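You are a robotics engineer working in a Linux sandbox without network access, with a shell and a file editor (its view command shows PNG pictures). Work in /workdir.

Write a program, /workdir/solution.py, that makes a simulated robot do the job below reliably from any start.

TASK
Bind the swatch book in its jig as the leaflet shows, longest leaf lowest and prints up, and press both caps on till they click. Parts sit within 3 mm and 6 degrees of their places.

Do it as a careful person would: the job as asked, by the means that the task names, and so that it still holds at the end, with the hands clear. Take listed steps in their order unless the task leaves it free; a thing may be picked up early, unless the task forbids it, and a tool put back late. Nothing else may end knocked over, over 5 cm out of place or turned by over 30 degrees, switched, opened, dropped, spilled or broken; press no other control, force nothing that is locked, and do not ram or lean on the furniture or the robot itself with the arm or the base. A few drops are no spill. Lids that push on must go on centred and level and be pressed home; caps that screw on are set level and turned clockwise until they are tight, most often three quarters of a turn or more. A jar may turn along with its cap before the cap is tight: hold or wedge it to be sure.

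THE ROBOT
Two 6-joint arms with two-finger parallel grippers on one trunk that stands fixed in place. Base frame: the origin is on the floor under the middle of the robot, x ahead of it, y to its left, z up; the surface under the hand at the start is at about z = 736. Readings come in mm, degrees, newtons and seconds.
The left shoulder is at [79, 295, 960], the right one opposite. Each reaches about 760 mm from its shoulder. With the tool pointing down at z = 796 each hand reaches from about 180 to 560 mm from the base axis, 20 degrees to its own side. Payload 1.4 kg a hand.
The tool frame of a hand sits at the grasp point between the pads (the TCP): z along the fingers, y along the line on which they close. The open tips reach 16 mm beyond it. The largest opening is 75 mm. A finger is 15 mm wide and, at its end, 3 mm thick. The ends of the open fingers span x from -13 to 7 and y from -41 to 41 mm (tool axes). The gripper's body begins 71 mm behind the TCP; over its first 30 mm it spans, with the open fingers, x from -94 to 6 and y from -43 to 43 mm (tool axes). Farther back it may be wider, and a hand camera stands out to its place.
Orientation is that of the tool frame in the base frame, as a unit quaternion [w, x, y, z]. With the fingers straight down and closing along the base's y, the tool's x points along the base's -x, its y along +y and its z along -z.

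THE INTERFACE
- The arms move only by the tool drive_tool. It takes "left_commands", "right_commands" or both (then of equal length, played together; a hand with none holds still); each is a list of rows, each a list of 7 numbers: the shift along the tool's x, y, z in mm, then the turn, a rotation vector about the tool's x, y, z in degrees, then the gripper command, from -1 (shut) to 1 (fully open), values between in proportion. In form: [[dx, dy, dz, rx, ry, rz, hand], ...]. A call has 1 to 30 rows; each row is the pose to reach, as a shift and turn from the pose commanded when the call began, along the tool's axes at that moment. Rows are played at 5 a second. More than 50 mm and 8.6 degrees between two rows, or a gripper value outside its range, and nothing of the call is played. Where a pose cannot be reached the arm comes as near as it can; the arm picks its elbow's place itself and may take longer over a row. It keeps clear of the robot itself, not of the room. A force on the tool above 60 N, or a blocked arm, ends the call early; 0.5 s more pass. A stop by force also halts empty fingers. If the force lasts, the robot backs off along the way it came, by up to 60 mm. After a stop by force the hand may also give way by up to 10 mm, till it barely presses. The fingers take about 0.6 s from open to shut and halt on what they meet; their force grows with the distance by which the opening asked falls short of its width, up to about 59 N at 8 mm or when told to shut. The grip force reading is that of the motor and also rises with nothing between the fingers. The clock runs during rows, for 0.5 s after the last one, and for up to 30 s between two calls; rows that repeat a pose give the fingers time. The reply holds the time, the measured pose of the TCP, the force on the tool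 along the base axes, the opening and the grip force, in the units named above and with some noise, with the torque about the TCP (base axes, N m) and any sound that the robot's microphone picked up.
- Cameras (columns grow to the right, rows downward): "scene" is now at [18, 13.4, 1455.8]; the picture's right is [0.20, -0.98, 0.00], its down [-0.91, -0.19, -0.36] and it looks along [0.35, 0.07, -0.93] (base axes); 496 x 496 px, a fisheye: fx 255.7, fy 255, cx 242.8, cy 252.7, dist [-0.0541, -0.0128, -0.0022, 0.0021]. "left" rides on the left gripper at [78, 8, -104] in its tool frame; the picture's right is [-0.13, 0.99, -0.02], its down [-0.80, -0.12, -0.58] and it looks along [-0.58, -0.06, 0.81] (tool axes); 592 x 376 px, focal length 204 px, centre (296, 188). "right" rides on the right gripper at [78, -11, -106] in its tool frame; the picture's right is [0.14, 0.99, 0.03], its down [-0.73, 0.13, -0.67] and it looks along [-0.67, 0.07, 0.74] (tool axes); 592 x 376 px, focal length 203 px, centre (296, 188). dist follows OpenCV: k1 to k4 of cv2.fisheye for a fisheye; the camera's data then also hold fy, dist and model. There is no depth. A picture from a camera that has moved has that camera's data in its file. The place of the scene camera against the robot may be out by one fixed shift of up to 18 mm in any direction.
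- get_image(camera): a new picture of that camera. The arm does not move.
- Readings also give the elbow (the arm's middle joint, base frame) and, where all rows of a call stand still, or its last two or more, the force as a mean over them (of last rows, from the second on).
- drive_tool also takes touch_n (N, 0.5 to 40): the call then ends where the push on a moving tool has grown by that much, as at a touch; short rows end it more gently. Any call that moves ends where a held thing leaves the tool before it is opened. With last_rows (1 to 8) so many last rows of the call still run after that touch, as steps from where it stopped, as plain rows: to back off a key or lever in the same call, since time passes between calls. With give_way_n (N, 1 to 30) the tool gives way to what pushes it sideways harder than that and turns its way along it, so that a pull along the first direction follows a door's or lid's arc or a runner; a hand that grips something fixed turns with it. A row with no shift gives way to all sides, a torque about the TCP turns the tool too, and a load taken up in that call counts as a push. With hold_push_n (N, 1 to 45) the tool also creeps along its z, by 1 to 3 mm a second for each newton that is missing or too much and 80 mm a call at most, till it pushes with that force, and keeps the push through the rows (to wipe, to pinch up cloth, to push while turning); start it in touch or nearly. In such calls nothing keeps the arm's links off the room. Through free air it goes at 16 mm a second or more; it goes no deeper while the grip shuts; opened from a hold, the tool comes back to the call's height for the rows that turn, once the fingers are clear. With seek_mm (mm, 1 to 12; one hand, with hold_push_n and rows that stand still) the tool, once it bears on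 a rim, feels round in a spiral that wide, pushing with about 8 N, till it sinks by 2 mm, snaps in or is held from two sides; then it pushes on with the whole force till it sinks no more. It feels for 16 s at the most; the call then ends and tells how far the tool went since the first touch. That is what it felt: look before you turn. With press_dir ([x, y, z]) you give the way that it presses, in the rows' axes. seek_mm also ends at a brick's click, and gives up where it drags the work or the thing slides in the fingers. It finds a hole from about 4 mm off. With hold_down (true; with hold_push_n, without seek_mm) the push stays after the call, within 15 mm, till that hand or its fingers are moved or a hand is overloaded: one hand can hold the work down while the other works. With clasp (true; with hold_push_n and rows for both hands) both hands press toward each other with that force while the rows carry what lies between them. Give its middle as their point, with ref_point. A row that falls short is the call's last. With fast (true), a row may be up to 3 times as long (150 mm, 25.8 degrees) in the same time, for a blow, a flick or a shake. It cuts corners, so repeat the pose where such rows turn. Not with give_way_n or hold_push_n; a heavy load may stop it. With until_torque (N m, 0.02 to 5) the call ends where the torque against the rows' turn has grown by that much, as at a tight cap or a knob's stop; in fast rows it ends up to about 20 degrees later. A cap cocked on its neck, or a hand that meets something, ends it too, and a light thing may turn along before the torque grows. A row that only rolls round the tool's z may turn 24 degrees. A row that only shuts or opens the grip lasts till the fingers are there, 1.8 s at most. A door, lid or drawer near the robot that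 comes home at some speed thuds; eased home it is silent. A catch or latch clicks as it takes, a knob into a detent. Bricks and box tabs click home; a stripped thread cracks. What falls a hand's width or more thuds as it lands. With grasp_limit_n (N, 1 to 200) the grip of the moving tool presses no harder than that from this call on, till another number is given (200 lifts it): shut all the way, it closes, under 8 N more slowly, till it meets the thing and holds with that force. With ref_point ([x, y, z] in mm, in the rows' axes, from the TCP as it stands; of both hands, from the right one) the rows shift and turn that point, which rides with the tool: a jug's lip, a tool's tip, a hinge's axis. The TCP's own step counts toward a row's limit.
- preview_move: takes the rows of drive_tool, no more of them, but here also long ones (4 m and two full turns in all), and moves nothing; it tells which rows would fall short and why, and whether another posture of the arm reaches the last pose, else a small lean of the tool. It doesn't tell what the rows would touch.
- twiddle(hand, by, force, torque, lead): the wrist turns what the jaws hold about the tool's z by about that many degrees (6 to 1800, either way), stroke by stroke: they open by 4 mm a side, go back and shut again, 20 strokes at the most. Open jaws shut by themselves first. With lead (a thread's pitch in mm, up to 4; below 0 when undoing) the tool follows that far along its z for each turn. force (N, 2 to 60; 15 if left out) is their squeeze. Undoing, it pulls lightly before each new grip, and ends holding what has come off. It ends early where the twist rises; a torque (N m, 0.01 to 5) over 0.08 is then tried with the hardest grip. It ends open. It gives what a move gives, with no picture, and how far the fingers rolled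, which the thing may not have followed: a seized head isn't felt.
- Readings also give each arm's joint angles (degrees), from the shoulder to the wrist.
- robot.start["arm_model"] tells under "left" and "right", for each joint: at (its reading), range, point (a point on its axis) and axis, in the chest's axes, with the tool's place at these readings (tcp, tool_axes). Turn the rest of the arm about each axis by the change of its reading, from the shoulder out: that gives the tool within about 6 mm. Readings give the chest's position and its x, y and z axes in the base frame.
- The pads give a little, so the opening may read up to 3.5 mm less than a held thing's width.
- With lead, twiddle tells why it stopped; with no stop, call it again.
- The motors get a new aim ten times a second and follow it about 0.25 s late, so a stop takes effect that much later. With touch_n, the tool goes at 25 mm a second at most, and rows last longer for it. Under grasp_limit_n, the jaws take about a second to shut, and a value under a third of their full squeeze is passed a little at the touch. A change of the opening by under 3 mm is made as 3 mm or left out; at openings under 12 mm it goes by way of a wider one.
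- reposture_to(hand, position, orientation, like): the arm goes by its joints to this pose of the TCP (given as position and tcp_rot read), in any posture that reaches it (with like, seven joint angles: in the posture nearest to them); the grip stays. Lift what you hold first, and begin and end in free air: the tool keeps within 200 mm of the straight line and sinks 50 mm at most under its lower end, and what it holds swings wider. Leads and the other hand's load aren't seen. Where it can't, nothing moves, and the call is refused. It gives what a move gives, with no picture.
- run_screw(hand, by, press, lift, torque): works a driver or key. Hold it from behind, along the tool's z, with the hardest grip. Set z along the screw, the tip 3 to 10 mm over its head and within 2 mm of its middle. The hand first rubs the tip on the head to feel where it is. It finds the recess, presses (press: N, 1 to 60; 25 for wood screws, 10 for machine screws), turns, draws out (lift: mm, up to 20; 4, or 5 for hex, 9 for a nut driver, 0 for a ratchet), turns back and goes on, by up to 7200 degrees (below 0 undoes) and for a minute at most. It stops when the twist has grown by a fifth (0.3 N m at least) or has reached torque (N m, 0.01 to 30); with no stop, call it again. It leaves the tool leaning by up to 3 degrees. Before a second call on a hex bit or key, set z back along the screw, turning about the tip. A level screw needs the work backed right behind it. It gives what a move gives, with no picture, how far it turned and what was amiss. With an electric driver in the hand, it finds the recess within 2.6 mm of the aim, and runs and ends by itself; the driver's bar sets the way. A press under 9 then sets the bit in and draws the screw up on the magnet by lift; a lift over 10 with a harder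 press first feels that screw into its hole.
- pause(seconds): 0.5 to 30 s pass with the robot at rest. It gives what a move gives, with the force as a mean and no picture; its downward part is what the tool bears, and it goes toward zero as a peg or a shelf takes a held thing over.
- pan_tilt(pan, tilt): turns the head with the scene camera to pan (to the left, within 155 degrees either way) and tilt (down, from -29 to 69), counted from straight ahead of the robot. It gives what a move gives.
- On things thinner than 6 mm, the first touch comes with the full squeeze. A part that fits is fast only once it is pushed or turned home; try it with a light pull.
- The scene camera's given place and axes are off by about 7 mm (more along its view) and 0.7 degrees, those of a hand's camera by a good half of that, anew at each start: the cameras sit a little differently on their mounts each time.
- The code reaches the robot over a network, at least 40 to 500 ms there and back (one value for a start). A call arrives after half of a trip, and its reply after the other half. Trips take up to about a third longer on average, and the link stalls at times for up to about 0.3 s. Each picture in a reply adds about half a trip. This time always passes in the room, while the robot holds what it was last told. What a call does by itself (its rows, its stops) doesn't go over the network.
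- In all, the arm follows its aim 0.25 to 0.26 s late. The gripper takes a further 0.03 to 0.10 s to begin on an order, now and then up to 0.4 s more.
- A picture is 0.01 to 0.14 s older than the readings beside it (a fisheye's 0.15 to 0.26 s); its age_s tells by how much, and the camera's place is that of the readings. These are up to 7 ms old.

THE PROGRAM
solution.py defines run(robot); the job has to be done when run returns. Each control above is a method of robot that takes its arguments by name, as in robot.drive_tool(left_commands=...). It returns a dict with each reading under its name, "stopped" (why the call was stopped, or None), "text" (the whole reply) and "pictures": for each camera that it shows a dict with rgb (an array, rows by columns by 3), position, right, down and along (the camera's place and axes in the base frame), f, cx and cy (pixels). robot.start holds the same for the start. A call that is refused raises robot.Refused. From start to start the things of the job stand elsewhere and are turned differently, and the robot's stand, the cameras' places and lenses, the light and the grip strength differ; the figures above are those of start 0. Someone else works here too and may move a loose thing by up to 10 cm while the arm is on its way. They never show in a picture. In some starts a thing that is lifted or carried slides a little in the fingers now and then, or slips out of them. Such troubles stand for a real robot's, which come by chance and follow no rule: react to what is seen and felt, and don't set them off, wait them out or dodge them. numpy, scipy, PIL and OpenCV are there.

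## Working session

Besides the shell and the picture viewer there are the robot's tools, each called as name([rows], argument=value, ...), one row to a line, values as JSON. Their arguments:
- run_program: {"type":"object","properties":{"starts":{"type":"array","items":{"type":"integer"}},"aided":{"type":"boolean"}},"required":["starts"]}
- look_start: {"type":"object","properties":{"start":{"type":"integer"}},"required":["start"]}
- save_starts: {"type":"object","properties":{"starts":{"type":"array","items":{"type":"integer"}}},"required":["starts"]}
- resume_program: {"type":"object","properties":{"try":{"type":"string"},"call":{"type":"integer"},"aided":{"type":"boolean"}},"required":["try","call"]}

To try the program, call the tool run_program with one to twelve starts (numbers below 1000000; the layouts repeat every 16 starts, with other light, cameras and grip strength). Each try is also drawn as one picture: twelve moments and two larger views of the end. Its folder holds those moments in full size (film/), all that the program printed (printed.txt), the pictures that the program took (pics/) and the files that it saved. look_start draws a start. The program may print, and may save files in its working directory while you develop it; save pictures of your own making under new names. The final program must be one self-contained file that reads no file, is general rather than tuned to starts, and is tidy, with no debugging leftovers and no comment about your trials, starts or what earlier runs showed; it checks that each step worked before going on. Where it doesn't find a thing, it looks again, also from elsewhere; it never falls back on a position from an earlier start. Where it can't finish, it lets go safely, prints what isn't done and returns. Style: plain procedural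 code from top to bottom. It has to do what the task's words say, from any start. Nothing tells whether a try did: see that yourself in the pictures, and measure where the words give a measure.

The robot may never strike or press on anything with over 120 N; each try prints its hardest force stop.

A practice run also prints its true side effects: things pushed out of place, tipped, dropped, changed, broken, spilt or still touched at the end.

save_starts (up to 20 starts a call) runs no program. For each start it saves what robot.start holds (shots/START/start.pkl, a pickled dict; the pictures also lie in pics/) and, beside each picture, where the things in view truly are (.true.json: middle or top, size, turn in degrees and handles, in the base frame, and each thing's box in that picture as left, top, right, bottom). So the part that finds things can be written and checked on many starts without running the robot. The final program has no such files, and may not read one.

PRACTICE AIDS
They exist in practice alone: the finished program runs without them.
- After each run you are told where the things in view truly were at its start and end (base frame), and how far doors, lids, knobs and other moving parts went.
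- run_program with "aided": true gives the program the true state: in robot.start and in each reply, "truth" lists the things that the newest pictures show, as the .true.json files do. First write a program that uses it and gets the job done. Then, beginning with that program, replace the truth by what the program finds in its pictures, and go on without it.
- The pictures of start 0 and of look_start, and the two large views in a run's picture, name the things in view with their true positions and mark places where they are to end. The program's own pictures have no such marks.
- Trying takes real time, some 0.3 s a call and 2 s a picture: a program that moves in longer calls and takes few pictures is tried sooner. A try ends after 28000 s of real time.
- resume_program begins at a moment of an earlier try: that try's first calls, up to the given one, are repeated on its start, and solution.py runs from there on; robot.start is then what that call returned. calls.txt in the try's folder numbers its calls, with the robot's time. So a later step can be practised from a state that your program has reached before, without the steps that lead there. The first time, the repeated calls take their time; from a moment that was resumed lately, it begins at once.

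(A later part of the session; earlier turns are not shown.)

```bash
cd /workdir && cat dev/kin.py dev/vis.py
```

```text
import itertools
import re

import cv2
import numpy as np
from scipy.optimize import least_squares
from scipy.spatial.transform import Rotation

HANDS = ("left", "right")
SIDE = {"left": 1, "right": -1}
UP = np.array([0.0, 0.0, 1.0])

# ---------------------------------------------------------------- poses (4 x 4, mm, degrees)


def pose(shift=(0, 0, 0), turn=(0, 0, 0)):
    T = np.eye(4)
    T[:3, :3] = cv2.Rodrigues(np.radians(np.array(turn, float)))[0]
    T[:3, 3] = shift
    return T


def inv(T):
    return np.linalg.inv(T)


def put(T, points):
    return np.asarray(points, float) @ T[:3, :3].T + T[:3, 3]


def turn_of(T):
    return np.degrees(Rotation.from_matrix(T[:3, :3]).as_rotvec())


def heading_of(T):
    return np.degrees(np.arctan2(T[1, 0], T[0, 0]))


def levelled(T):
    return pose(T[:3, 3], (0, 0, heading_of(T)))


def norm(v):
    return float(np.linalg.norm(v))


# ---------------------------------------------------------------- the arms' geometry


def arm_links(model, chest):
    point, axis = np.array(model["point"]), np.array(model["axis"])
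    wrist = point[5] + axis[5] * (axis[5] @ (point[4] - point[5]))
    fore = point[4] - point[3]
    return {
        "base": np.array([*point[0, :2], point[1, 2]]) + chest,
        "offset": norm((point[1] - point[0])[:2]),
        "upper": norm(point[3] - point[1]),
        "fore": norm(fore),
        "bend": model["at"][1] + model["at"][3] - np.degrees(np.arccos(fore[2] / norm(fore))),
        "wrist": norm(wrist - point[4]),
        "tool": np.array(model["tool_axes"]) @ (model["tcp"] - wrist),
    }


def forward(arm, q):
    T = pose(arm["base"], (0, 0, q[0])) @ pose((arm["offset"], 0, 0), (0, q[1], 0))
    T = T @ pose((0, 0, arm["upper"]), (0, q[2] - arm["bend"], 0))
    T = T @ pose((0, 0, arm["fore"]), (0, q[3] + arm["bend"], 0))
    T = T @ pose((0, 0, arm["wrist"]), (q[4], 0, 0)) @ pose(turn=(0, 0, q[5]))
    return T @ pose(arm["tool"])


def slopes(arm, q, carried=np.eye(4)):
    """How a pose that the tool carries shifts and turns (rows) for a degree of each joint (columns)."""
    T, *moved = (forward(arm, q + step) @ carried for step in [0, *np.eye(6) / 100])
    return 100 * np.column_stack([np.r_[(M - T)[:3, 3], turn_of(M @ inv(T))] for M in moved])


def joints_for(arm, T, error=0):
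    """Joint readings for a tool pose, and how far (about degrees) it lies inside the arm's limits."""
    w = T[:3, 3] - T[:3, :3] @ arm["tool"] - arm["base"]
    swing = np.degrees(np.arctan2(w[1], w[0]))
    M = pose(turn=(0, 0, -swing)) @ T
    pitch = np.arctan2(M[0, 2], M[2, 2]) % (2 * np.pi)
    lean, roll = np.degrees([np.arcsin(np.clip(-M[1, 2], -1, 1)), np.arctan2(M[1, 0], M[1, 1])])
    out = np.hypot(w[0], w[1]) - arm["offset"] - arm["wrist"] * np.sin(pitch)
    up = w[2] - arm["wrist"] * np.cos(pitch)
    a, b, span = arm["upper"], arm["fore"], np.hypot(out, up)
    elbow = np.arccos(np.clip((span**2 - a * a - b * b) / (2 * a * b), -1, 1))
    lift = np.arctan2(out, up) - np.arctan2(b * np.sin(elbow), a + b * np.cos(elbow))
    lift, elbow = np.degrees(lift), np.degrees(elbow) + arm["bend"]
    q = np.array([swing, lift, elbow, np.degrees(pitch) - lift - elbow, lean, roll]) - error
    room = min((a + b - span) / 3, (out - 110) / 3, 153 - q[2], 88 - abs(q[3]), 88 - abs(q[4]), 118 - abs(q[5]))
    return q, room
# ---------------------------------------------------------------- pictures

OPEN = 75.0
# Outline of a finger in the tool frame, y counted from its pad: the outer edge down to the tip, then the inner one.
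FINGER = np.array([(6, 22.5, -50), (5.75, 7.35, -13.47), (5.52, 2.6, 13.86), (5.52, 0, 13.86), (-6.73, -0.39, 12.54),
                   (-44.8, 1.72, -30)])


def camera_pose(picture):
    T = pose(picture["position"])
    T[:3, :3] = Rotation.from_matrix(np.column_stack([picture[k] for k in ("right", "down", "along")])).as_matrix()
    return T


def pixels(view, points):
    """Where points of the camera's frame lie in its picture."""
    if "dist" in view:
        r = np.hypot(points[..., 0], points[..., 1]) + 1e-9
        t = np.arctan2(r, points[..., 2])
        gain = t * (1 + sum(k * t ** (2 * i + 2) for i, k in enumerate(view["dist"]))) / r
    else:
        gain = 1 / np.maximum(points[..., 2], 1)
    centre = np.array([view["cx"], view["cy"]]) - 0.5
    return points[..., :2] * gain[..., None] * [view["f"], view.get("fy", view["f"])] + centre


def sample(image, uv, how=cv2.INTER_CUBIC):
    uv = np.clip(uv, -9, 999).astype(np.float32)
    return cv2.remap(image, uv[..., 0], uv[..., 1], how)


def ramp(value, zero, one):
    return np.clip((value - zero) / (one - zero), 0, 1)


def hide(mask, uv, margin=2):
    corners = [np.round(uv).astype(np.int32)]
    cv2.fillPoly(mask, corners, 0)
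    cv2.polylines(mask, corners, True, 0, 2 * margin)


def beside_gripper(view, mount, width):
    """1 where a hand's camera sees past its own gripper."""
    mask = np.ones(view["rgb"].shape[:2], np.float32)
    finger = np.vstack([[(6, 25, -66), (6, 25, -54)], FINGER, [(-85, 2, -75)]]) + [0, width / 2, 0]
    body = [(6, -75, -62), (6, 75, -62), (6, 75, -105), (6, -75, -105)]
    for outline in (finger, finger * [1, -1, 1], body):
        hide(mask, pixels(view, put(inv(mount), outline)))
    return mask


def plane_pixels(view, x, y, z):
    """Pixels of points of the base frame, and which of them the view shows."""
    points = put(inv(view["pose"]), np.dstack([x, y, z + 0 * x]))
    uv = pixels(view, points)
    return uv, sample(view["clear"], uv, cv2.INTER_NEAREST) * (points[..., 2] > 30)


def table_colour(view, table):
    uv, seen = plane_pixels(view, *np.meshgrid(np.arange(240, 700, 6.0), np.arange(-600, 600, 6.0)), table)
    rgb = sample(cv2.blur(view["rgb"], (3, 3)), uv)[seen > 0] + 1.0
    if len(rgb) < 200:
        rgb = view["rgb"][view["clear"] > 0] + 1.0
    pale = rgb.min(1) / rgb.max(1)
    rgb = rgb[pale >= min(0.62, np.median(pale))]
    return np.median(rgb[rgb.sum(1) >= 0.6 * np.percentile(rgb.sum(1), 90)], 0)


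def likeness(view, kind):
    """How much (0 to 1) each pixel has this kind of colour."""
    hue, sat, val = cv2.split(cv2.cvtColor(cv2.GaussianBlur(view["colour"], (0, 0), 0.6), cv2.COLOR_RGB2HSV))
    if kind in HUES:
        middle, spread, least_sat, least_val = HUES[kind]
        off = abs((hue - middle + 180) % 360 - 180)
        return (ramp(off, spread + 4, spread - 4) * ramp(sat, 0.7 * least_sat, 1.3 * least_sat)
                * ramp(val, 0.8 * least_val, 1.2 * least_val))
    if kind == "dark":
        return ramp(val, 0.62, 0.48) * ramp(sat * val, 0.17, 0.1)
    if kind == "pale":
        return ramp(val, 0.55, 0.75) * ramp(sat, 0.25, 0.15)
    if kind == "coloured":
        return 1 - likeness(view, "pale")
    if kind == "tinted":
        return ramp(sat, 0.17, 0.28)
    grey = view["colour"].min(2)
    if kind == "clutter":
        edges = cv2.morphologyEx(cv2.GaussianBlur(grey, (0, 0), 1), cv2.MORPH_GRADIENT, np.ones((3, 3)))
        return np.maximum(ramp(edges, 0.08, 0.16), ramp(sat, 0.2, 0.3))
    patch = np.ones((5, 5) if "dist" in view else (15, 15))
    if kind == "lilac":
        blue = cv2.GaussianBlur(view["colour"][..., 2] - view["colour"][..., 1], (0, 0), 0.7)
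        return ramp(cv2.morphologyEx(np.maximum(blue, -0.03), cv2.MORPH_TOPHAT, patch), 0.025, 0.1)
    paper = cv2.morphologyEx(cv2.blur(grey, (2, 2)), cv2.MORPH_CLOSE, patch)
    return ramp(grey / (paper + 0.01), 0.95, 0.7) * ramp(paper, 0.65, 0.85)


# Hue, its spread, least saturation and least brightness, with the table taken as white.
HUES = {"purple": (266, 27, 0.22, 0.25), "teal": (183, 24, 0.22, 0.3), "red": (354, 21, 0.4, 0.4),
        "yellow": (52, 18, 0.42, 0.75), "wood": (28, 24, 0.2, 0.25)}


def soft(view, kind):
    return cv2.GaussianBlur(likeness(view, kind), (0, 0), 1)


def match(view, boxes, z, xs, ys, headings, step=2.5, count=1):
    """Best (score, pose) of a flat thing at height z. A box is: kind of colour, x from, x to, y from, y to, weight."""
    x, y = np.meshgrid(np.arange(xs[0] - 150, xs[1] + 150, step), np.arange(ys[0] - 150, ys[1] + 150, step))
    uv, seen = plane_pixels(view, x, y, z)
    maps = {kind: (sample(likeness(view, kind), uv, cv2.INTER_LINEAR) * seen + 0.3 * (1 - seen)).astype(np.float32)
            for kind in {box[0] for box in boxes}}
    middle = (min(box[1] for box in boxes) + max(box[2] for box in boxes)) / 2
    n = int(max(np.hypot(abs(box[i] - middle), box[k]) for box in boxes for i in (1, 2) for k in (3, 4)) / step) + 1
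    grid = np.dstack([*np.meshgrid(*[np.arange(-n, n + 1) * step] * 2), np.zeros((2 * n + 1,) * 2)])
    best, turn = np.full(x.shape, -9.0), np.zeros(x.shape)
    for heading in headings:
        u, v, _ = put(pose((middle, 0, 0), (0, 0, -heading)), grid).transpose(2, 0, 1)
        kernels = dict.fromkeys(maps, 0)
        for kind, x0, x1, y0, y1, weight in boxes:
            inside = ramp(np.minimum(u - x0, x1 - u), -step / 2, step / 2)
            inside = inside * ramp(np.minimum(v - y0, y1 - v), -step / 2, step / 2)
            kernels[kind] = kernels[kind] + weight * inside / inside.sum()
        score = sum(cv2.filter2D(maps[kind], -1, kernels[kind]) for kind in maps)
        turn[score > best] = heading
        best = np.maximum(best, score)
    best[(x < xs[0]) | (x > xs[1]) | (y < ys[0]) | (y > ys[1])] = -9
    best -= 1 - cv2.blur(seen.astype(np.float32), (n, n))
    found = []
    for _ in range(count):
        i = np.unravel_index(best.argmax(), best.shape)
        found.append((best[i], pose((x[i], y[i], z), (0, 0, turn[i])) @ pose((-middle, 0, 0))))
        best[np.hypot(x - x[i], y - y[i]) < 25] = -9
    return found


def box_score(view, boxes, T):
    """The score of match for one pose in the camera's frame."""
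    maps, score = {kind: likeness(view, kind) for kind in {box[0] for box in boxes}}, 0
    for kind, x0, x1, y0, y1, weight in boxes:
        x, y = np.meshgrid(np.arange(x0 + 0.5, x1, 1.5), np.arange(y0 + 0.5, y1, 1.5))
        uv = pixels(view, put(T, np.dstack([x, y, 0 * x])))
        seen = sample(view["clear"], uv, cv2.INTER_NEAREST)
        score += weight * (sample(maps[kind], uv, cv2.INTER_LINEAR) * seen).sum() / (seen.sum() + 1)
    return score


def strokes(corners, length=6.0, trim=1.5):
    """A line through the corners, cut into short strokes (n x 2 x 3)."""
    parts = []
    for a, b in zip(np.array(corners, float), np.array(corners[1:], float)):
        span = norm(b - a)
        points = a + (b - a) * np.linspace(trim, span - trim, max(1, round(span / length)) + 1)[:, None] / span
        parts.append(np.stack([points[:-1], points[1:]], 1))
    return np.concatenate(parts)


def oblong(x0, x1, half, z=0.0):
    return np.array([(x1, half, z), (x1, -half, z), (x0, -half, z), (x0, half, z), (x1, half, z)])


def ring(x, y, z, radius, count=12):
    t = np.linspace(2 * np.pi, 0, count + 1)
    return np.column_stack([x + radius * np.cos(t), y + radius * np.sin(t), z + 0 * t])


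def find_edges(image, clear, ends, reach):
    """For strokes in a picture: the edge point near each, the stroke's outward normal, and the edge's contrast."""
    along = ends[:, 1] - ends[:, 0]
    normal = along[:, ::-1] * [1, -1] / (np.linalg.norm(along, axis=1)[:, None] + 1e-9)
    offsets = np.arange(-reach - 1, reach + 1.01, 0.25)
    line = ends[:, :1] + along[:, None] * np.linspace(0.07, 0.93, 7)[:, None]
    uv = (line[:, :, None] + normal[:, None, None] * offsets[:, None]).reshape(-1, len(offsets), 2)
    profile = sample(image, uv).reshape(len(ends), 7, len(offsets), -1).mean(1)
    seen = sample(clear, uv, cv2.INTER_NEAREST).reshape(len(ends), 7, -1).min(1)
    fall = profile[:, :-6] - profile[:, 6:]
    fall = fall[..., 0] if image.ndim == 2 else np.linalg.norm(fall, axis=2)
    before, here, after, offsets = fall[:, :-2], fall[:, 1:-1], fall[:, 2:], offsets[4:-4]
    score = here * (here >= before) * (here > after) * seen[:, :-8] * seen[:, 8:] * (1 - 0.4 * (offsets / reach) ** 2)
    i = np.arange(len(ends)), score.argmax(1)
    shift = offsets[i[1]] + 0.125 * (before[i] - after[i]) / np.minimum(before[i] - 2 * here[i] + after[i], -1e-6)
    good = score[i] > 0
    return ends.mean(1) + normal * (shift * good)[:, None], normal, here[i] * good


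def fit(view, outline, spread, image, reaches, start=None, clear=None, contrast=0.12):
    """Numbers x (near 0 by spread) that lay the strokes outline(x) on edges, and which strokes found theirs."""
    x = np.zeros(len(spread)) if start is None else start
    clear = view["clear"] if clear is None else clear
    for reach in reaches:
        point, normal, strength = find_edges(image, clear, pixels(view, outline(x)), reach)
        slack = 0.1 + 0.15 * reach
        gaps, *nudged = [((pixels(view, outline(x + step)).mean(1) - point) * normal).sum(1)
                         for step in [0, *np.diag(spread) / 1000]]
        slope, step = (np.array(nudged) - gaps).T * 1000, np.zeros(len(x))
        for width in (6 * slack, 3 * slack, 1.5 * slack, 1.5 * slack):
            weight = ramp(strength, contrast / 2, 2 * contrast) / np.hypot(1, (gaps + slope @ step) / width) / slack
            pull = slope.T * weight**2
            step = -np.linalg.solve(pull @ slope + np.eye(len(x)), pull @ gaps + x / spread)
        x, gaps = x + step * spread, gaps + slope @ step
    seen = sample(clear, pixels(view, outline(x)), cv2.INTER_NEAREST).min(1) > 0
    return x, np.where(seen, (abs(gaps) < 2 * slack) & (strength > contrast), np.nan)


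def rim(T, edges, depth):
    """The top edges of a slab at T in the camera's frame; where a side face shows, its lower edge instead."""
    along = edges[:, 1] - edges[:, 0]
    to_camera = inv(T)[:3, 3] - edges[:, 0]
    shows = along[:, 0] * to_camera[:, 1] > along[:, 1] * to_camera[:, 0]
    return edges - shows[:, None, None] * depth * UP


def fit_mount(views, mount):
    """Where a hand's camera truly sits on the tool, from the outline of the open fingers in its pictures."""
    edges = np.concatenate([strokes(FINGER[:3], 8, 2), strokes(FINGER[2:4], 8, 0.4), strokes(FINGER[3:5], 4, 2),
                            strokes(FINGER[4:], 8, 3)]) + [0, OPEN / 2, 0]
    edges = np.concatenate([edges[:, ::-1], edges * [1, -1, 1]])
    darkness = -np.mean([view["colour"].mean(2) for view in views], 0)
    x, found = fit(views[0], lambda x: put(inv(pose(x[:3]) @ mount @ pose(turn=x[3:])), edges),
                   np.array([3, 2, 4, 0.3, 0.3, 0.3]), darkness, (14, 8, 4, 3, 2, 2), clear=np.ones_like(darkness))
    return pose(x[:3]) @ mount @ pose(turn=x[3:]), np.mean(found)
```

```bash
cd /workdir && cat dev/things.py
```

```text
# ---------------------------------------------------------------- what the things look like

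# The leaves in binding order: length, colour of the print. A leaf's frame lies on its upper face midway between the
# holes, x toward the head. These are the measures at size 1; the size of the set is measured against the jig.
LEAVES = {"floral leaf": (215, "purple"), "striped leaf": (180, "teal"), "spotted leaf": (145, "red"),
          "zigzag leaf": (110, "yellow"), "title cover": (75, None)}
HEAD, HALF, THICK, HOLE_Y, HOLE_R = 13.0, 27.0, 3.9, 14.0, 3.5
PAIR = np.array([(0, HOLE_Y, 0), (0, -HOLE_Y, 0)])


def leaf_boxes(name, size):
    length, colour = LEAVES[name]
    tail = HEAD - length
    holes = [("ink", -3, 3, y - 3, y + 3, 0.12) for y in (-HOLE_Y, HOLE_Y)]
    if colour:
        boxes = [(colour, tail, -HEAD, -HALF, HALF, 1.2), (colour, tail, HEAD, HALF + 1, HALF + 10, -0.4),
                 (colour, tail, HEAD, -HALF - 10, -HALF - 1, -0.4), (colour, tail - 10, tail, -HALF, HALF, -0.2),
                 (colour, -HEAD, HEAD, -HALF, HALF, -0.2), ("pale", -HEAD, HEAD, -HALF, HALF, 0.1)]
    else:
        boxes = [("pale", tail, HEAD, -HALF, HALF, 0.4), ("coloured", tail + 6, HEAD - 4, 4 - HALF, HALF - 4, -1),
                 ("pale", tail, HEAD, HALF + 1, HALF + 9, -0.2), ("pale", tail, HEAD, -HALF - 9, -HALF - 1, -0.2),
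                 ("lilac", tail - 1, tail + 4, -HALF, HALF, 0.5), ("lilac", tail - 14, tail - 4, -HALF, HALF, -0.5),
                 ("lilac", tail + 6, -19, -14, -6, 0.6), ("lilac", tail + 6, HEAD, -3, HALF, -1),
                 ("ink", tail + 6, -19, -13, -7, 0.3), ("ink", tail + 6, -19, 2, 7, 0.2),
                 ("ink", tail + 8, -8, 11, 23, -0.4), ("ink", -11, 10, -8, 8, -0.3)]
    return [(kind, *(size * v for v in box), weight) for kind, *box, weight in boxes + holes]


def hole_strokes(size):
    return size * np.concatenate([strokes(ring(0, y, 0, HOLE_R)[::-1], trim=0) for y in (HOLE_Y, -HOLE_Y)])


def leaf_strokes(name, size):
    """The edges on a leaf's upper face; the rims of the holes come last."""
    length, colour = LEAVES[name]
    line = -HEAD if colour else HEAD - length + 2.7
    lines = [oblong(HEAD - length, HEAD, HALF), [(line, HALF, 0), (line, -HALF, 0)]]
    return np.concatenate([size * strokes(corners, 10) for corners in lines] + [hole_strokes(size)])


def fit_pose(view, T, edges, spread, image, reaches, start=None, **options):
    """Refine a thing's pose in the camera's frame. T is what is expected, give or take spread (mm and degrees)."""
    step = np.eye(4) if start is None else inv(T) @ start
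    x, found = fit(view, lambda x: put(T @ pose(x[:3], x[3:]), edges), np.array(spread, float), image, reaches,
                   np.r_[step[:3, 3], turn_of(step)], **options)
    return T @ pose(x[:3], x[3:]), found


def share(found, least=10):
    return np.nansum(found) / max(least, np.isfinite(found).sum())


def onto_spots(view, T, image, centres, radii, reach, step=1.0):
    """T (camera's frame) slid in its plane to where round spots are darker than all about them, and by how much."""
    shifts = np.array([(x, y, 0) for x, y in itertools.product(*[np.arange(-r, r + step / 2, step) for r in reach])])
    depths = []
    for centre in centres:
        points = np.vstack([ring(*centre, radii[0], 5)] + [ring(*centre, radius) for radius in radii[1:]])
        uv = pixels(view, put(T, shifts[:, None] + points))
        values = np.where(sample(view["clear"], uv, cv2.INTER_NEAREST), sample(image, uv), np.nan)
        depths.append(np.fmax(np.sort(values[:, 6:], 1)[:, 1:4].mean(1) - values[:, :5].mean(1), 0))
    score = np.min(depths, 0) + 0.3 * np.max(depths, 0) - 0.002 * np.linalg.norm(shifts, axis=1)
    return T @ pose(shifts[score.argmax()]), score.max()


def fit_leaf(view, name, size, guess, reach, tilts, sway=1.0):
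    """Pose of a leaf in the camera's frame, and how well (0 to 1) its outline, holes and print fit."""
    grey, edges, holes = view["colour"].min(2), leaf_strokes(name, size), hole_strokes(size)
    smooth = cv2.GaussianBlur(grey, (0, 0), 1)
    guess = onto_spots(view, guess, smooth, size * PAIR, (2.2, 6.5, 9), (reach, min(reach, 9)))[0]
    fits = []
    for roll, pitch in itertools.product(tilts, tilts):
        T = guess @ pose(turn=(roll, pitch, 0))
        if reach:
            T = fit_pose(view, T, holes, (3, 3, 6, 0.1, 0.1, 3), grey, (4, 2), contrast=0.08)[0]
        T, found = fit_pose(view, T, edges, (3, 3, 5, sway, sway, 2), view["colour"], (4, 2.5, 1.5), contrast=0.08)
        fits.append((T, 0.6 * share(found[:-24], 15) + 0.4 * share(found[-24:], 24) - np.hypot(roll, pitch) / 400))
        if fits[-1][1] > 0.92:
            break
    T, quality = max(fits, key=lambda fit: fit[1])
    view["print"] = box_score(view, leaf_boxes(name, size), T)  #D
    return T, min(quality, 0.3 + box_score(view, leaf_boxes(name, size), T))


def leaf_near(view, name, size, guess, held=False):
    """Like fit_leaf, searching no farther from the guess than it has to. In the fingers a leaf hardly tilts."""
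    seen, quality = None, -9
    for reach, tilts, enough in (0, (0,), 0.85), (10, (0,), 0.5 if held else 0.7), (16, (0, 7, -7, 15, -15), 0):
        other, better = fit_leaf(view, name, size, guess, reach, tilts, 0.3 if held else 1.0)
        if better > quality + 0.06:
            seen, quality = other, better
        if quality > enough:
            break
    view["leaf"] = name, seen, size  #D
    view["q"] = quality  #D
    return seen, quality


def spot_leaf(view, name, size, near, radius):
    """Pose (base frame) and fit of a leaf whose middle lies within radius of a place, as a hand's camera sees it."""
    x, y, z = near
    T = match(view, leaf_boxes(name, size), z, (x - radius, x + radius), (y - radius, y + radius),
              range(0, 360, 4), 2.0)[0][1]
    length, colour = LEAVES[name]
    about = pose((-size * (length if colour else length - 2 * HEAD), 0, 0), (0, 0, 180))
    seen, quality = None, -9
    for tilts in (0,), (0, 7, -7, 15, -15, 25, -25):
        if quality < 0.88:
            fits = [fit_leaf(view, name, size, inv(view["pose"]) @ guess, 16, tilts) for guess in (T, T @ about)]
            if max(fit[1] for fit in fits) > quality + 0.06:
                seen, quality = max(fits, key=lambda fit: fit[1])
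    return view["pose"] @ seen, quality


# The jig's frame lies in the middle of its board's upper face, x toward the posts.
BOARD_X, BOARD_Y, BOARD_THICK, SCREW = 133.4, 45.5, 6.0, (126.5, 29.85, 0.5)
END = np.array([(BOARD_X, SCREW[1], 0), (BOARD_X, -SCREW[1], 0)])
JIG_BOXES = [("dark", -105, 105, -27, 27, 1), ("dark", -138, 138, -46, 46, -0.7), ("wood", -138, 138, 33, 46, 0.5),
             ("wood", -138, 138, -46, -33, 0.5), ("wood", 122, 138, -46, 46, 0.25), ("wood", -138, -122, -46, 46, 0.25)]


def fit_jig(view, guess, spread, reaches):
    """Pose of the jig in the camera's frame, from its board's outline and screws, and how well it fits."""
    edges, wood = rim(guess, strokes(oblong(-BOARD_X, BOARD_X, BOARD_Y), 8, 3), BOARD_THICK), view["wood"]
    starts = [fit_pose(view, guess, edges, spread, wood, reaches)[0]]
    screws = [screw for screw in oblong(-SCREW[0], *SCREW)[:4] if put(starts[0], screw)[2] < 260]
    if screws:
        starts.insert(0, onto_spots(view, starts[0], wood, screws, (2, 5.6), (reaches[0], 1))[0])
    edges = np.concatenate([edges] + [strokes(ring(*screw, 4), trim=0) for screw in screws])
    fits = [fit_pose(view, guess, edges, spread, view["colour"], (3, 2, 1.5), start) for start in starts]
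    return max(((T, share(found, 20)) for T, found in fits), key=lambda fit: fit[1])


def shows_end(view, jig):
    """Whether a picture holds each of the screws beyond the posts, which fix the jig's place along its length."""
    return pixels(view, put(jig, END))[:, 1] > 4


# The back cover: half its length and width, its thickness; its posts' place from its middle, height and radius.
COVER_X, COVER_Y, COVER_THICK, POST_X, POST_TOP, POST_R = 112.5, 30.0, 5.0, 96.0, 34.0, 2.75
RECESS, FENCE = 1.016, 4.0  # a cover above this size lies on top of the jig's fences


def fit_cover(view):
    """Pose of the back cover in the jig's frame, and its size."""
    edges = strokes(oblong(-COVER_X, COVER_X, COVER_Y), 10, 3)
    x, _ = fit(view, lambda x: put(view["jig"] @ pose((x[0], x[1], 6), (0, 0, x[2])), (1 + x[3]) * edges),
               np.array([12, 12, 4, 0.05]), soft(view, "dark"), (30, 20, 12, 8, 4, 3, 2))
    return pose((x[0], x[1], 0), (0, 0, x[2])), 1 + x[3]


def find_skew(view, T, image, near, far, half, reach):
    """By how many degrees a bright strip is turned about the origin of T, by its edges from near to far behind that."""
    x, y, side = (v.ravel() for v in np.meshgrid(np.linspace(-far, -near, 16), (0.5, 1, 2, 3), (1, -1)))
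    turns = np.arange(-reach, reach, 0.1)
    inside, outside = (pixels(view, np.array([put(T @ pose(turn=turn * UP), np.c_[x, side * out, 0 * x]) for turn in turns]))
                       for out in (half - y, half + y))
    seen = sample(view["clear"], inside, cv2.INTER_NEAREST) * sample(view["clear"], outside, cv2.INTER_NEAREST)
    return turns[((sample(image, inside) - sample(image, outside)) * seen).sum(1).argmax()]


def fit_tips(view, size, guess, reach, height, which):
    """Pose (camera's frame) of the point midway between the posts' tips, and how well they show.

    The posts are brighter than the back cover, and darker than paper that lies this height below their tips. The shiny
    tips themselves may be either."""
    grey = np.log(cv2.GaussianBlur(view["colour"].mean(2), (0, 0), 0.5) + 0.1)
    gradient = np.dstack(np.gradient(grey)[::-1]) * view["clear"][..., None]
    gradient /= np.hypot(np.linalg.norm(gradient, axis=2, keepdims=True), 0.08)
    shifts = np.array([(x, y, 0) for x, y in itertools.product(np.arange(-reach, reach + 0.1, 0.2), repeat=2)])

    def darker_within(edges):
        ends = pixels(view, put(guess, edges))
        normal = (ends[:, 1] - ends[:, 0])[:, ::-1] * [1, -1]
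        found = sample(gradient, pixels(view, put(guess, shifts[:, None] + edges.mean(1))), cv2.INTER_LINEAR)
        return (found * normal).sum((1, 2)) / np.linalg.norm(normal, axis=1).sum()

    score, shape = -0.01 * np.linalg.norm(shifts, axis=1), size * np.array([1.5, POST_R, 3.2 if height else POST_R])
    for centre in size * PAIR[list(which)]:
        shank = darker_within(centre + drum(guess @ pose(centre), shape, (0, -2.5, -height or -10), 1))
        tip = darker_within(strokes(ring(*centre, shape[0]), trim=0))
        score = score + (0.7 * shank + np.maximum(-0.6 * tip, 0.25 * tip) if height else -0.5 * (shank + tip)) / len(which)
    best = shifts[score.argmax()]
    rival = score[np.linalg.norm(shifts - best, axis=1) > 1.6].max()
    return guess @ pose(best), min(score.max(), 4 * (score.max() - rival))


# A cap's frame lies in the middle of its mouth, z toward its domed top.
CAP_R, CAP_SIDE, CAP_TOP = 8.0, 12.0, 14.0
CAP_BOXES = [("purple", -7, 7, -7, 7, 1.3), ("purple", -24, 24, -24, 24, -2)]


def drum(T, radii, heights, length=4):
    """The silhouette of a round thing that stands at T in the camera's frame."""
    points = np.concatenate([ring(0, 0, z, radius, 16)[1:] for radius, z in zip(radii, heights)])
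    seen = put(T, points)
    hull = cv2.convexHull((seen[:, :2] / seen[:, 2:]).astype(np.float32), returnPoints=False)[:, 0]
    return strokes(points[[*hull, hull[0]]], length, 0)


def fit_cap(view, size, guess, spread, reaches):
    purple = soft(view, "purple")
    shape = [size * CAP_R] * 2, (0, size * CAP_SIDE)
    T = fit_pose(view, guess, drum(guess, *shape), spread, purple, reaches)[0]
    T, found = fit_pose(view, guess, drum(T, *shape), spread, view["colour"], (2, 1.5), T)
    return T, share(found) * sample(purple, pixels(view, put(T, [[UP, size * CAP_SIDE * UP]]))).max()


def spot_cap(view, size, near, radius):
    """Pose (base frame) and fit of a cap within radius of a place on the table, or on something that lies there."""
    (x, y, z), fits = near, []
    for height in 0, 12, 24, 36:
        T = match(view, CAP_BOXES, z + height + 8, (x - radius, x + radius), (y - radius, y + radius), [0], 1.5)[0][1]
        seen, quality = fit_cap(view, size, inv(view["pose"]) @ T @ pose((0, 0, -8)), (9, 9, 5, 0.5, 0.5, 0.01), (6, 3))
        fits.append((view["pose"] @ seen, quality - 0.1 * (height > 0)))
    return max(fits, key=lambda fit: fit[1])


def leaflet_outline(view, table, heading):
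    """The part of the table's plane that the leaflet hides, found by its two small pictures of the bound book."""
    x, y = np.meshgrid(np.arange(350, 950, 3.0), np.arange(-500, 500, 3.0))
    uv, _ = plane_pixels(view, x, y, table)
    near = [cv2.dilate(cv2.blur(sample(likeness(view, kind), uv), (3, 3)), np.ones((13, 13))) for kind in ("red", "teal")]
    near = np.min(near, 0)
    points = np.dstack([x, y])[near > max(0.1, near.max() / 3)]
    if not len(points):
        return None
    spread, axes = np.linalg.eigh(np.cov(points.T, bias=True))
    if spread[1] > 30**2:
        heading = np.degrees(np.arctan2(*axes[::-1, 1])) % 180
    corners = strokes([(-160, 50, 0), (345, 50, 0), (450, -500, 0), (-240, -500, 0), (-160, 50, 0)], 50, 0)[:, 0]
    return put(pose((*(points.min(0) + points.max(0)) / 2, table), (0, 0, heading)), corners)
```

```bash
cd /workdir && cat dev/move.py dev/setup.py
```

```text
# ---------------------------------------------------------------- moving and looking

TIP = 15.7  # the fingertips' reach beyond the TCP
TIP_CORNERS = np.array([(-10, 0, TIP), (7, 0, TIP)])
EMPTY = 8.0  # shut fingers that are closer than this hold nothing
# Per joint: how far friction keeps it behind its command (going down, going up), the run-up from which it comes to
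# rest repeatably, its range, and its stiffness in N mm a radian.
TRAIL = np.array([[-0.4, -1.8, -0.7, -0.75, -0.8, -0.75], [0.4, 1.35, 0.8, 0.6, 0.85, 0.75]])
RUN_UP = np.array([0.7, 0.9, 0.7, -1.7, 1.7, 1.0])
RANGE = np.array([[-140, -85, 10, -89, -89, -119.5], [140, 110, 165, 89, 89, 119.5]])
STIFFNESS = np.array([80, 76, 76, 11, 10, 10]) * 1000.0
SWING = 330.0  # this close to its base, a hand swings clear of what stands at the back of the table
NEAR = 280.0  # nearer than this, a rising or turning hand may meet the robot's body


class Setback(Exception):
    """A step did not work."""


def listen(arm, reply):
    """A cap snaps as it goes home, and pops if it comes loose again."""
    arm["heard"] += re.findall(r"\b(click|snap|pop)\b", reply["text"])


def read(arm, reply):
    hand, side = arm["hand"], SIDE[arm["hand"]]
    swing, lift, _, elbow, pitch, lean, roll = reply[hand + "_joint angles"]
    q = np.array([-side * swing, lift, elbow, pitch, side * (90 - lean), -side * roll])
    q += np.linalg.pinv(slopes(arm, q)[:3]) @ (reply[hand + "_position"] - forward(arm, q)[:3, 3])
    arm.update(joints=q, posture=reply[hand + "_joint angles"], width=reply[hand + "_grip_width"],
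               force=reply[hand + "_wrist_force"])
    listen(arm, reply)


def new_arm(robot, hand, heard):
    arm = arm_links(robot.start["arm_model"][hand], robot.start["chest position"])
    arm.update(robot=robot, hand=hand, error=np.zeros(6), kick=np.full((2, 6), 1.25), opening=OPEN, held=None,
               parked=False, adrift=False, hitches=[], heard=heard)
    read(arm, robot.start)
    mount = inv(tool(arm)) @ camera_pose(robot.start["pictures"][hand])
    arm.update(aim=arm["joints"], given_mount=mount, mount=mount, lens=robot.start["pictures"][hand])
    return arm


def tool(arm):
    return forward(arm, arm["joints"] + arm["error"])


def reaches(arm, T, margin=2):
    return joints_for(arm, T, arm["error"])[1] > margin


def strain(arm, T):
    """The cost of working at a pose: with its elbow nearly straight the arm is hard to steer."""
    return max(0, 62 - joints_for(arm, T, arm["error"])[0][2]) ** 2 / 60


def raised(T, height):
    return pose((0, 0, height)) @ T


def tool_at(place, heading, pitch=0, roll=0):
    """The tool with its fingertips at a place and its camera toward heading; pitch brings the camera overhead."""
    return pose(place, (0, 0, heading)) @ pose(turn=(180 + roll, 0, 0)) @ pose(turn=(0, pitch, 0)) @ pose((0, 0, -TIP))


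def heel(T):
    """How far a fingertip's lower corner lies below its middle."""
    return put(T, (0, 0, TIP))[2] - put(T, TIP_CORNERS)[:, 2].min()


def bearing(arm, point):
    return np.degrees(np.arctan2(*(point - arm["base"])[1::-1]))


def leaned(arm, T, pivot, lean):
    """T tipped about a pivot toward the arm, which lets the arm reach farther."""
    return pose(pivot, put(pose(turn=(0, 0, bearing(arm, pivot))), (0, -lean, 0))) @ pose(-pivot) @ T


def commands(arm, rows):
    steps = [inv(forward(arm, arm["aim"])) @ forward(arm, q) for q in rows]
    grip = 2 * arm["opening"] / OPEN - 1
    return {arm["hand"] + "_commands": [np.r_[step[:3, 3], turn_of(step), grip].tolist() for step in steps]}


def unhindered(arm, T):
    """Whether the arm keeps clear of the robot's own body at a pose and above it, with a little to spare."""
    def clear(height):
        row = joints_for(arm, pose((*(14 * inward / norm(inward)), height)) @ T, arm["error"])[0]
        text = arm["robot"].preview_move(**commands(arm, [row]))["text"]
        return "no clear posture" not in text or "other arm" in text

    if any(norm((T - other)[:2, 3]) < 25 and norm(turn_of(inv(T) @ other)) < 12 for other in arm["hitches"]):
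        return False
    x, y = abs(arm["base"][:2])
    inward = [x, np.clip(T[1, 3], -y, y)] - T[:2, 3]
    return T[0, 3] > 340 or all(clear(height) for height in (-8, 48, 20))


def regain_aim(arm):
    """Rows count from the commanded pose. After a call that ended early, command a known one."""
    T = forward(arm, arm["aim"])
    quaternion = np.roll(Rotation.from_matrix(T[:3, :3]).as_quat(), 1)
    try:
        read(arm, arm["robot"].reposture_to(hand=arm["hand"], position=T[:3, 3].tolist(),
                                            orientation=quaternion.tolist(), like=list(arm["posture"])))
        arm["adrift"] = False
    except arm["robot"].Refused as refusal:
        print(f"{arm['hand']} arm: {refusal}")


def play(arm, aims, hold=0, **options):
    """Command the joints through these angles, in as many rows as that takes."""
    rows = [arm["aim"]]
    for aim in np.clip(aims, *RANGE):
        step = inv(forward(arm, rows[-1])) @ forward(arm, aim)
        count = max(norm(step[:3, 3]) / 42, norm(turn_of(step)) / 7.5, abs(aim - rows[-1]).max() / 7.5)
        rows += list(np.linspace(rows[-1], aim, int(count) + 2)[1:])
    rows = rows[1:] + rows[-1:] * hold
    while rows:
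        reply = arm["robot"].drive_tool(**commands(arm, rows[:30]), **options)
        read(arm, reply)
        arm.update(aim=rows[:30][-1], parked=False)
        if reply["stopped"] or "out of reach" in reply["text"]:
            arm.update(aim=arm["joints"], adrift=True, hitches=arm["hitches"] + [tool(arm)] * ("body" in reply["text"]))
            raise Setback(reply["stopped"] or "the arm fell short")
        if arm["held"] is not None and arm["width"] < EMPTY:
            raise Setback("it slipped out of the fingers")
        rows = rows[30:]


def follow(arm, poses, hold=0):
    """Bring the tool through these poses, each joint commanded ahead by as much as it trails."""
    last, lead, aims = arm["joints"], arm["aim"] - arm["joints"], []
    for T in poses:
        q = joints_for(arm, T, arm["error"])[0]
        last, lead = q, np.clip(lead + 12 * (q - last), *TRAIL)
        aims.append(q + lead)
    play(arm, aims, hold)


def between(A, B, part):
    T = A @ pose(turn=part * turn_of(inv(A) @ B))
    T[:3, 3] += part * (B - A)[:3, 3]
    return T


def eased(count):
    return (1 - np.cos(np.linspace(0, np.pi, int(count) + 5)[1:])) / 2


def line(A, B):
    return [between(A, B, part) for part in eased(max(norm((B - A)[:3, 3]) / 15, norm(turn_of(inv(A) @ B)) / 4))]


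def move(arm, T):
    follow(arm, line(tool(arm), T), 3)


def settle(arm, T):
    """Come down to a pose with every joint taking its run-up."""
    follow(arm, line(tool(arm), forward(arm, joints_for(arm, T)[0] - RUN_UP)), 1)
    move(arm, T)


def swung(arm, T, height):
    """The tool pose T raised by a turn of the shoulder alone."""
    q = joints_for(arm, T)[0]
    q[1] += height / slopes(arm, q)[2, 1]
    return forward(arm, q)


def point_of(arm):
    """What the hand aims with: the thing it holds, or else its fingertips."""
    return pose((0, 0, TIP)) if arm["held"] is None else arm["held"]


def above(arm, T):
    return ((tool(arm) - T) @ point_of(arm))[2, 3]


def tap_wrist(arm, T, rest, slack):
    """Tap the wrist joints, which stick when moved slowly, till the shoulder alone can bring the tool to T.

    Returns the number of taps."""
    goal = T @ point_of(arm)
    for taps in range(8):
        q, now = arm["joints"], tool(arm) @ point_of(arm)
        J = slopes(arm, q + arm["error"], point_of(arm))[[0, 1, 2, 5]]
        need = np.linalg.solve(J[:, [1, 3, 4, 5]], np.r_[(goal - now)[:3, 3], turn_of(goal @ inv(now))[2]])
        need = np.r_[0, 0, 0, need[1:]]
        if norm(J @ need) < slack + 0.04 * taps:
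            break
        need = np.clip(need, -0.6, 0.6) * (abs(need) * np.linalg.norm(J, axis=0) > slack / 2)
        rest, side = np.r_[rest[:3], (q + TRAIL.mean(0))[3:]], ((need > 0).astype(int), range(6))
        play(arm, [rest, rest + np.sign(need) * arm["kick"][side] + 2 * need, rest], 1)
        TAPS.append((SPY[0].n, arm["hand"], q, need, np.sign(need) * arm["kick"][side] + 2 * need, rest, arm["joints"]))  #D
        shortfall = np.sign(need) * np.clip(need + q - arm["joints"], -0.3, 0.3)
        arm["kick"][side] = np.clip(arm["kick"][side] + 0.7 * shortfall, 0.7, 1.9)
    return taps


def take_aim(arm, T, see, slack, rounds=3):
    """Look and tap in turns. see(T) tells by the hand's camera where the tool pose T lies.

    Returns that pose, and whether the aim is steady."""
    rest = arm["joints"] + TRAIL.mean(0)
    for _ in range(rounds):
        T = see(T)
        off = six(inv(T @ point_of(arm)) @ tool(arm) @ point_of(arm))  #D
        taps = tap_wrist(arm, T, rest, slack)
        say(' hover', off, 'taps', taps, 'elbow', int(arm['joints'][2]))  #D
        if taps <= 1:
            break
    return T, taps <= 4


def line_up(arm, T, see, height, slack):
    """Hover this high over the tool pose T, from where the shoulder alone brings the tool to it. Returns T as seen."""
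    for _ in range(3):
        settle(arm, swung(arm, T, height))
        T, steady = take_aim(arm, T, see, slack)
        if steady and abs(above(arm, T) - height) < 5:
            break
    return T


def dip(arm, T, depth):
    """Lower the tool by the shoulder to the height of T, and from there straight down.

    The straighter the elbow, the more of that way is lost in the shoulder's friction."""
    fall = above(arm, T) + np.clip((100 - arm["joints"][2]) / 27, -0.7, 2)
    way = [swung(arm, tool(arm), -fall * part) for part in (0.05, 0.1, 0.3, 0.55, 0.8, 1)]
    follow(arm, way + [raised(way[-1], -z) for z in np.linspace(0, depth, int(depth / 2.5) + 2)[1:]], 3)


def way_out(arm, T, height, swings):
    """Poses that lead from T up to a height, and to where the hand is free to turn or to swing round the arm's base."""
    rise, out = max(0, height - T[2, 3]), (T[:3, 3] - arm["base"]) * [1, 1, 0]
    spare = min(T[0, 3] - NEAR, put(T, -arm["tool"])[0] + 75 - NEAR) - 30 * min(2, len(arm["hitches"]))
    top = pose((np.clip(-spare, 0, 0.6 * rise), 0, rise)) @ T
    if spare < 0:
        return [T, top, pose((-spare * (T[2, 3] < height + 110), 0, rise)) @ T]
    return [T, top, pose(-out * swings * np.clip(1 - SWING / norm(out), 0, spare / out[0])) @ top]


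def route(arm, T, height, swings):
    """Poses that lead up to a height, round the arm's base, and down to T. A held thing stays level."""
    def lines(poses):
        return [X for A, B in zip(poses, poses[1:]) if norm(A - B) > 1 for X in line(A, B)]

    before, after = way_out(arm, tool(arm), height, swings), way_out(arm, T, height, swings)[::-1]
    slants = [inv(pose(X[:3, 3] * [1, 1, 0], (0, 0, heading_of(X)))) @ X for X in (before[-1], after[0])]
    first, last = (joints_for(arm, X)[0] for X in (before[-1], after[0]))
    arc = []
    for part in eased(abs(last - first).max() / 4):
        X = forward(arm, first + part * (last - first))
        arc.append(pose(X[:3, 3] * [1, 1, 0], (0, 0, heading_of(X))) @ between(*slants, part))
    return lines(before) + arc + lines(after)


def travel(arm, T, height):
    """Go to a pose, with the arm drawn in on the way if that leads far round its base or beyond its reach."""
    way = route(arm, T, height, abs(bearing(arm, T[:3, 3]) - bearing(arm, tool(arm)[:3, 3])) > 8)
    follow(arm, way if all(reaches(arm, X, 0) for X in way) else route(arm, T, height, True), 3)
    lag = arm["aim"] - arm["joints"]
    if arm["adrift"] or abs(lag - np.clip(lag, *TRAIL)).max() > 1:
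        say('REGAIN', arm['hand'], arm['adrift'], lag)  #D
        regain_aim(arm)


def grip_to(arm, opening, **options):
    arm["opening"] = min(opening, OPEN)
    play(arm, [arm["aim"]], 1 if opening else 4, **options)


def balanced(view, table):
    view["clear"] = np.pad(view["clear"][2:-2, 2:-2], 2)
    view["colour"] = (view["rgb"] / table_colour(view, table)).astype(np.float32)
    view["wood"] = soft(view, "wood")
    return view


def look(job, arm):
    reply = job["robot"].get_image(camera=arm["hand"])
    view = dict(reply["pictures"][arm["hand"]])
    listen(arm, reply)
    arm["joints"] = joints_for(arm, camera_pose(view) @ inv(arm["given_mount"]))[0]
    view.update(joints=arm["joints"], pose=tool(arm) @ arm["mount"],
                clear=beside_gripper(view, arm["mount"], arm["width"]))
    return balanced(view, job["table"])


def park(job, arm):
    """Put an arm aside, commanded to just where it rests, as a stop of the other arm would leave it."""
    if not arm["parked"]:
        side = SIDE[arm["hand"]]
        travel(arm, tool_at((200, 500 * side, job["table"] + 200), 180 + 55 * side), job["table"] + 120)
        play(arm, [arm["joints"]])
        arm["parked"] = True


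def go(job, arm, T):
    """Travel clear of the things on the table, with the other arm out of the way."""
    for other in job["arms"]:
        if other is not arm:
            park(job, other)
    travel(arm, T, job["table"] + 85)


def look_down(job, arm, point, heading, height, back=35, pitch=15):
    """A view of a point past the open fingers, from the pose in reach that is most like the one asked for."""
    choices = itertools.product(range(-12, 61, 3), range(-180, 180, 10))
    for lean, turn in sorted(choices, key=lambda c: 4 * abs(c[0]) + abs(c[1])):
        T = leaned(arm, pose(point, (0, 0, heading + turn)) @ tool_at((-back, 0, height), 0, pitch), point, lean)
        if reaches(arm, T, 3) and unhindered(arm, T):
            arm["opening"] = OPEN
            go(job, arm, T)
            view = look(job, arm)
            view["tinted"] = soft(view, "tinted")
            return view
    raise Setback("out of reach")


def survey(job):
    """The whole table as the head's camera sees it."""
    for arm in job["arms"]:
        park(job, arm)
    view = dict(job["robot"].get_image(camera="scene")["pictures"]["scene"])
    view.update(pose=job["head_error"] @ camera_pose(view), clear=np.ones(view["rgb"].shape[:2], np.float32))
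    if job["leaflet"] is not None:
        hide(view["clear"], pixels(view, put(inv(view["pose"]), job["leaflet"])))
    return balanced(view, job["table"])
# ---------------------------------------------------------------- getting to know the place


def find_jig(job):
    for pan, tilt in (0, 60), (20, 55), (-20, 55), (0, 68):
        job["robot"].pan_tilt(pan=pan, tilt=tilt)
        view = survey(job)
        T = match(view, JIG_BOXES, job["table"] + 8, (200, 750), (-400, 400), range(0, 180, 3), 3)[0][1]
        view["jig"], quality = fit_jig(view, inv(view["pose"]) @ T, (10, 10, 5, 0.3, 0.3, 4), (4, 2))
        if quality > 0.5:
            job["jig"] = levelled(view["pose"] @ view["jig"])
            return view
    raise Setback("the jig was not found")


def look_at_jig(job, arm, turn, height):
    """A list of the one view that shows the jig from this side, or else an empty one."""
    x, y, z = middle = job["jig"][:3, 3]
    try:
        view = look_down(job, arm, middle, 180 + bearing(arm, middle) + turn, height, -10, 8)
    except Setback as setback:
        say('SETBACK', setback)  #D
        print(f"looking at the jig: {setback}")
        return []
    T = match(view, JIG_BOXES, z, (x - 50, x + 50), (y - 50, y + 50), heading_of(job["jig"]) + np.arange(-12, 13, 3))
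    view["jig"], quality = fit_jig(view, inv(view["pose"]) @ T[0][1], (20, 20, 20, 5, 5, 5), (18, 12, 8, 4, 2))
    say('jig view', arm['hand'], quality)  #D
    return [view] if quality > 0.55 else []


def calibrate(job, scene):
    """The jig is level and of known size: views of it tell by how much each arm's joints and cameras read wrong."""
    middle, sightings = job["jig"][:3, 3], []
    for arm in job["arms"][::-1]:
        views = []
        for turn, height in (100, 70), (35, 130), (-35, 70), (-100, 130), (0, 100), (70, 100), (-70, 100):
            if len(views) < 4:
                views += look_at_jig(job, arm, turn, height)
        if len(views) < 3:
            raise Setback("the jig was not seen from close by")
        arm["mount"], quality = fit_mount(views, arm["given_mount"])
        say('mount', quality, (arm['mount'] - arm['given_mount'])[:3, 3])  #D
        sightings += [(arm, view) for view in views]

    def misfit(x):
        job["jig"] = pose(middle + x[12:15], (0, 0, heading_of(scene["pose"] @ scene["jig"]) + x[15]))
        job["arms"][0]["error"], job["arms"][1]["error"] = x[:6], x[6:12]
        gaps = [inv(job["jig"]) @ forward(arm, view["joints"] + arm["error"]) @ arm["mount"] @ view["jig"]
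                for arm, view in sightings]
        spread = 2 * [0.5, 1.6, 2.4, 2.7, 1.4, 2] + [8, 8, 10, 0.5]
        return np.concatenate([np.r_[D[:3, 3] / 2, turn_of(D) / 0.6] for D in gaps] + [x / spread])

    x = least_squares(misfit, np.zeros(16), loss="soft_l1").x
    say('calib', x, misfit(x).std())  #D
    misfit(x)
    job["table"] = job["jig"][2, 3] - BOARD_THICK
    job["head_error"] = job["jig"] @ inv(levelled(scene["pose"] @ scene["jig"]))
    scene["pose"] = job["head_error"] @ scene["pose"]
    job["leaflet"] = leaflet_outline(scene, job["table"], heading_of(job["jig"]))


def nearest_arm(job, point):
    return min(job["arms"], key=lambda arm: norm(arm["base"] - point))


def set_size(job, size):
    job["size"] = size
    job["book"][2, 3] = FENCE if size > RECESS else 0


def shift_book(job, x, y):
    """Note that the posts stand here in the jig's frame. Pushed aside, they swing the back cover about its far end."""
    _, home_y, heading = job["home"]
    job["book"] = pose((x, y, job["book"][2, 3]), (0, 0, heading + np.degrees((y - home_y) / (2 * POST_X))))


def tips(job):
    """The point midway between the posts' tips, in the jig's frame."""
    return raised(job["book"], job["size"] * POST_TOP)


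def see_tips(job, view, reach=8, anchored=False):
    """Note where the bare posts now stand, since the back cover can shift in the jig.

    Along the jig that takes a view of its end, unless one from close by has just anchored it."""
    free = job["leaves"] and job["size"] * (POST_TOP - COVER_THICK - THICK * job["leaves"])
    seen, quality = fit_tips(view, job["size"], view["jig"] @ tips(job), reach, free, job["bare"])
    x, y, _ = (inv(view["jig"]) @ seen)[:3, 3]
    view["tips"] = seen, job["size"], free, list(job["bare"])  #D
    say(' tips', (inv(view["jig"]) @ seen)[:2, 3], quality, shows_end(view, view["jig"]).all())  #D
    if quality > 0.35:
        shift_book(job, x if anchored or shows_end(view, view["jig"]).all() else job["book"][0, 3], y)
    return quality > 0.35


def see_jig(job, arm, view):
    """Find the jig in a view, and note where it lies by this arm's readings in this posture."""
    rise = 3 if arm["jig"] is job["jig"] else 1
    for spread, reaches in ((3, 3, rise, 0.5, 0.5, 0.7), (8, 4)), ((8, 8, 2.5 * rise, 1, 1, 2), (16, 10, 6, 3)):
        view["jig"], quality = fit_jig(view, inv(view["pose"]) @ levelled(arm["jig"]), spread, reaches)
        view["book"] = job.get("book", UP).copy(), job.get("size")  #D
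        view["jq"] = quality  #D
        if quality > 0.7:
            break
    if quality < 0.5:
        say('jig quality', quality)  #D
        raise Setback("the jig is not where it was expected")
    arm["jig"] = view["pose"] @ view["jig"]
    return view


def visit_jig(job, arm, T):
    go(job, arm, T)
    arm["jig"] = job["jig"]
    return see_jig(job, arm, look(job, arm))


def inspect(job, point, height, back):
    """A view of a point of the jig's frame, with the jig found in it."""
    point = put(job["jig"], point)
    arm = nearest_arm(job, point)
    arm["jig"] = job["jig"]
    return see_jig(job, arm, look_down(job, arm, point, heading_of(job["jig"]), height, back))


def views_of_posts(job):
    """Views of the posts from above, from one place after another."""
    return (inspect(job, tips(job)[:3, 3], height, back) for height, back in ((35, 30), (25, 40), (50, 20)))


def find_posts(job):
    """Measure the back cover and the tips of its posts against the jig, at whichever end of it they stand."""
    for height in 70, 70, 90, 90, 55, 55:
        try:
            cover, size = fit_cover(inspect(job, (POST_X, 0, POST_TOP), height, 45))
            job["book"] = cover @ pose((size * POST_X, 0, 0))
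            job["home"] = [*job["book"][:2, 3], heading_of(cover)]
            set_size(job, size)
            say('cover', six(job["book"]), size, LOG[-1]['jq'])  #D
            if any(see_tips(job, view) for view in views_of_posts(job)):
                job["home"][0] = job["book"][0, 3]
                return
        except Setback as setback:
            say('SETBACK', setback)  #D
            print(f"looking for the posts: {setback}")
        job["jig"] = job["jig"] @ pose(turn=(0, 0, 180))
    raise Setback("the posts were not found")
```

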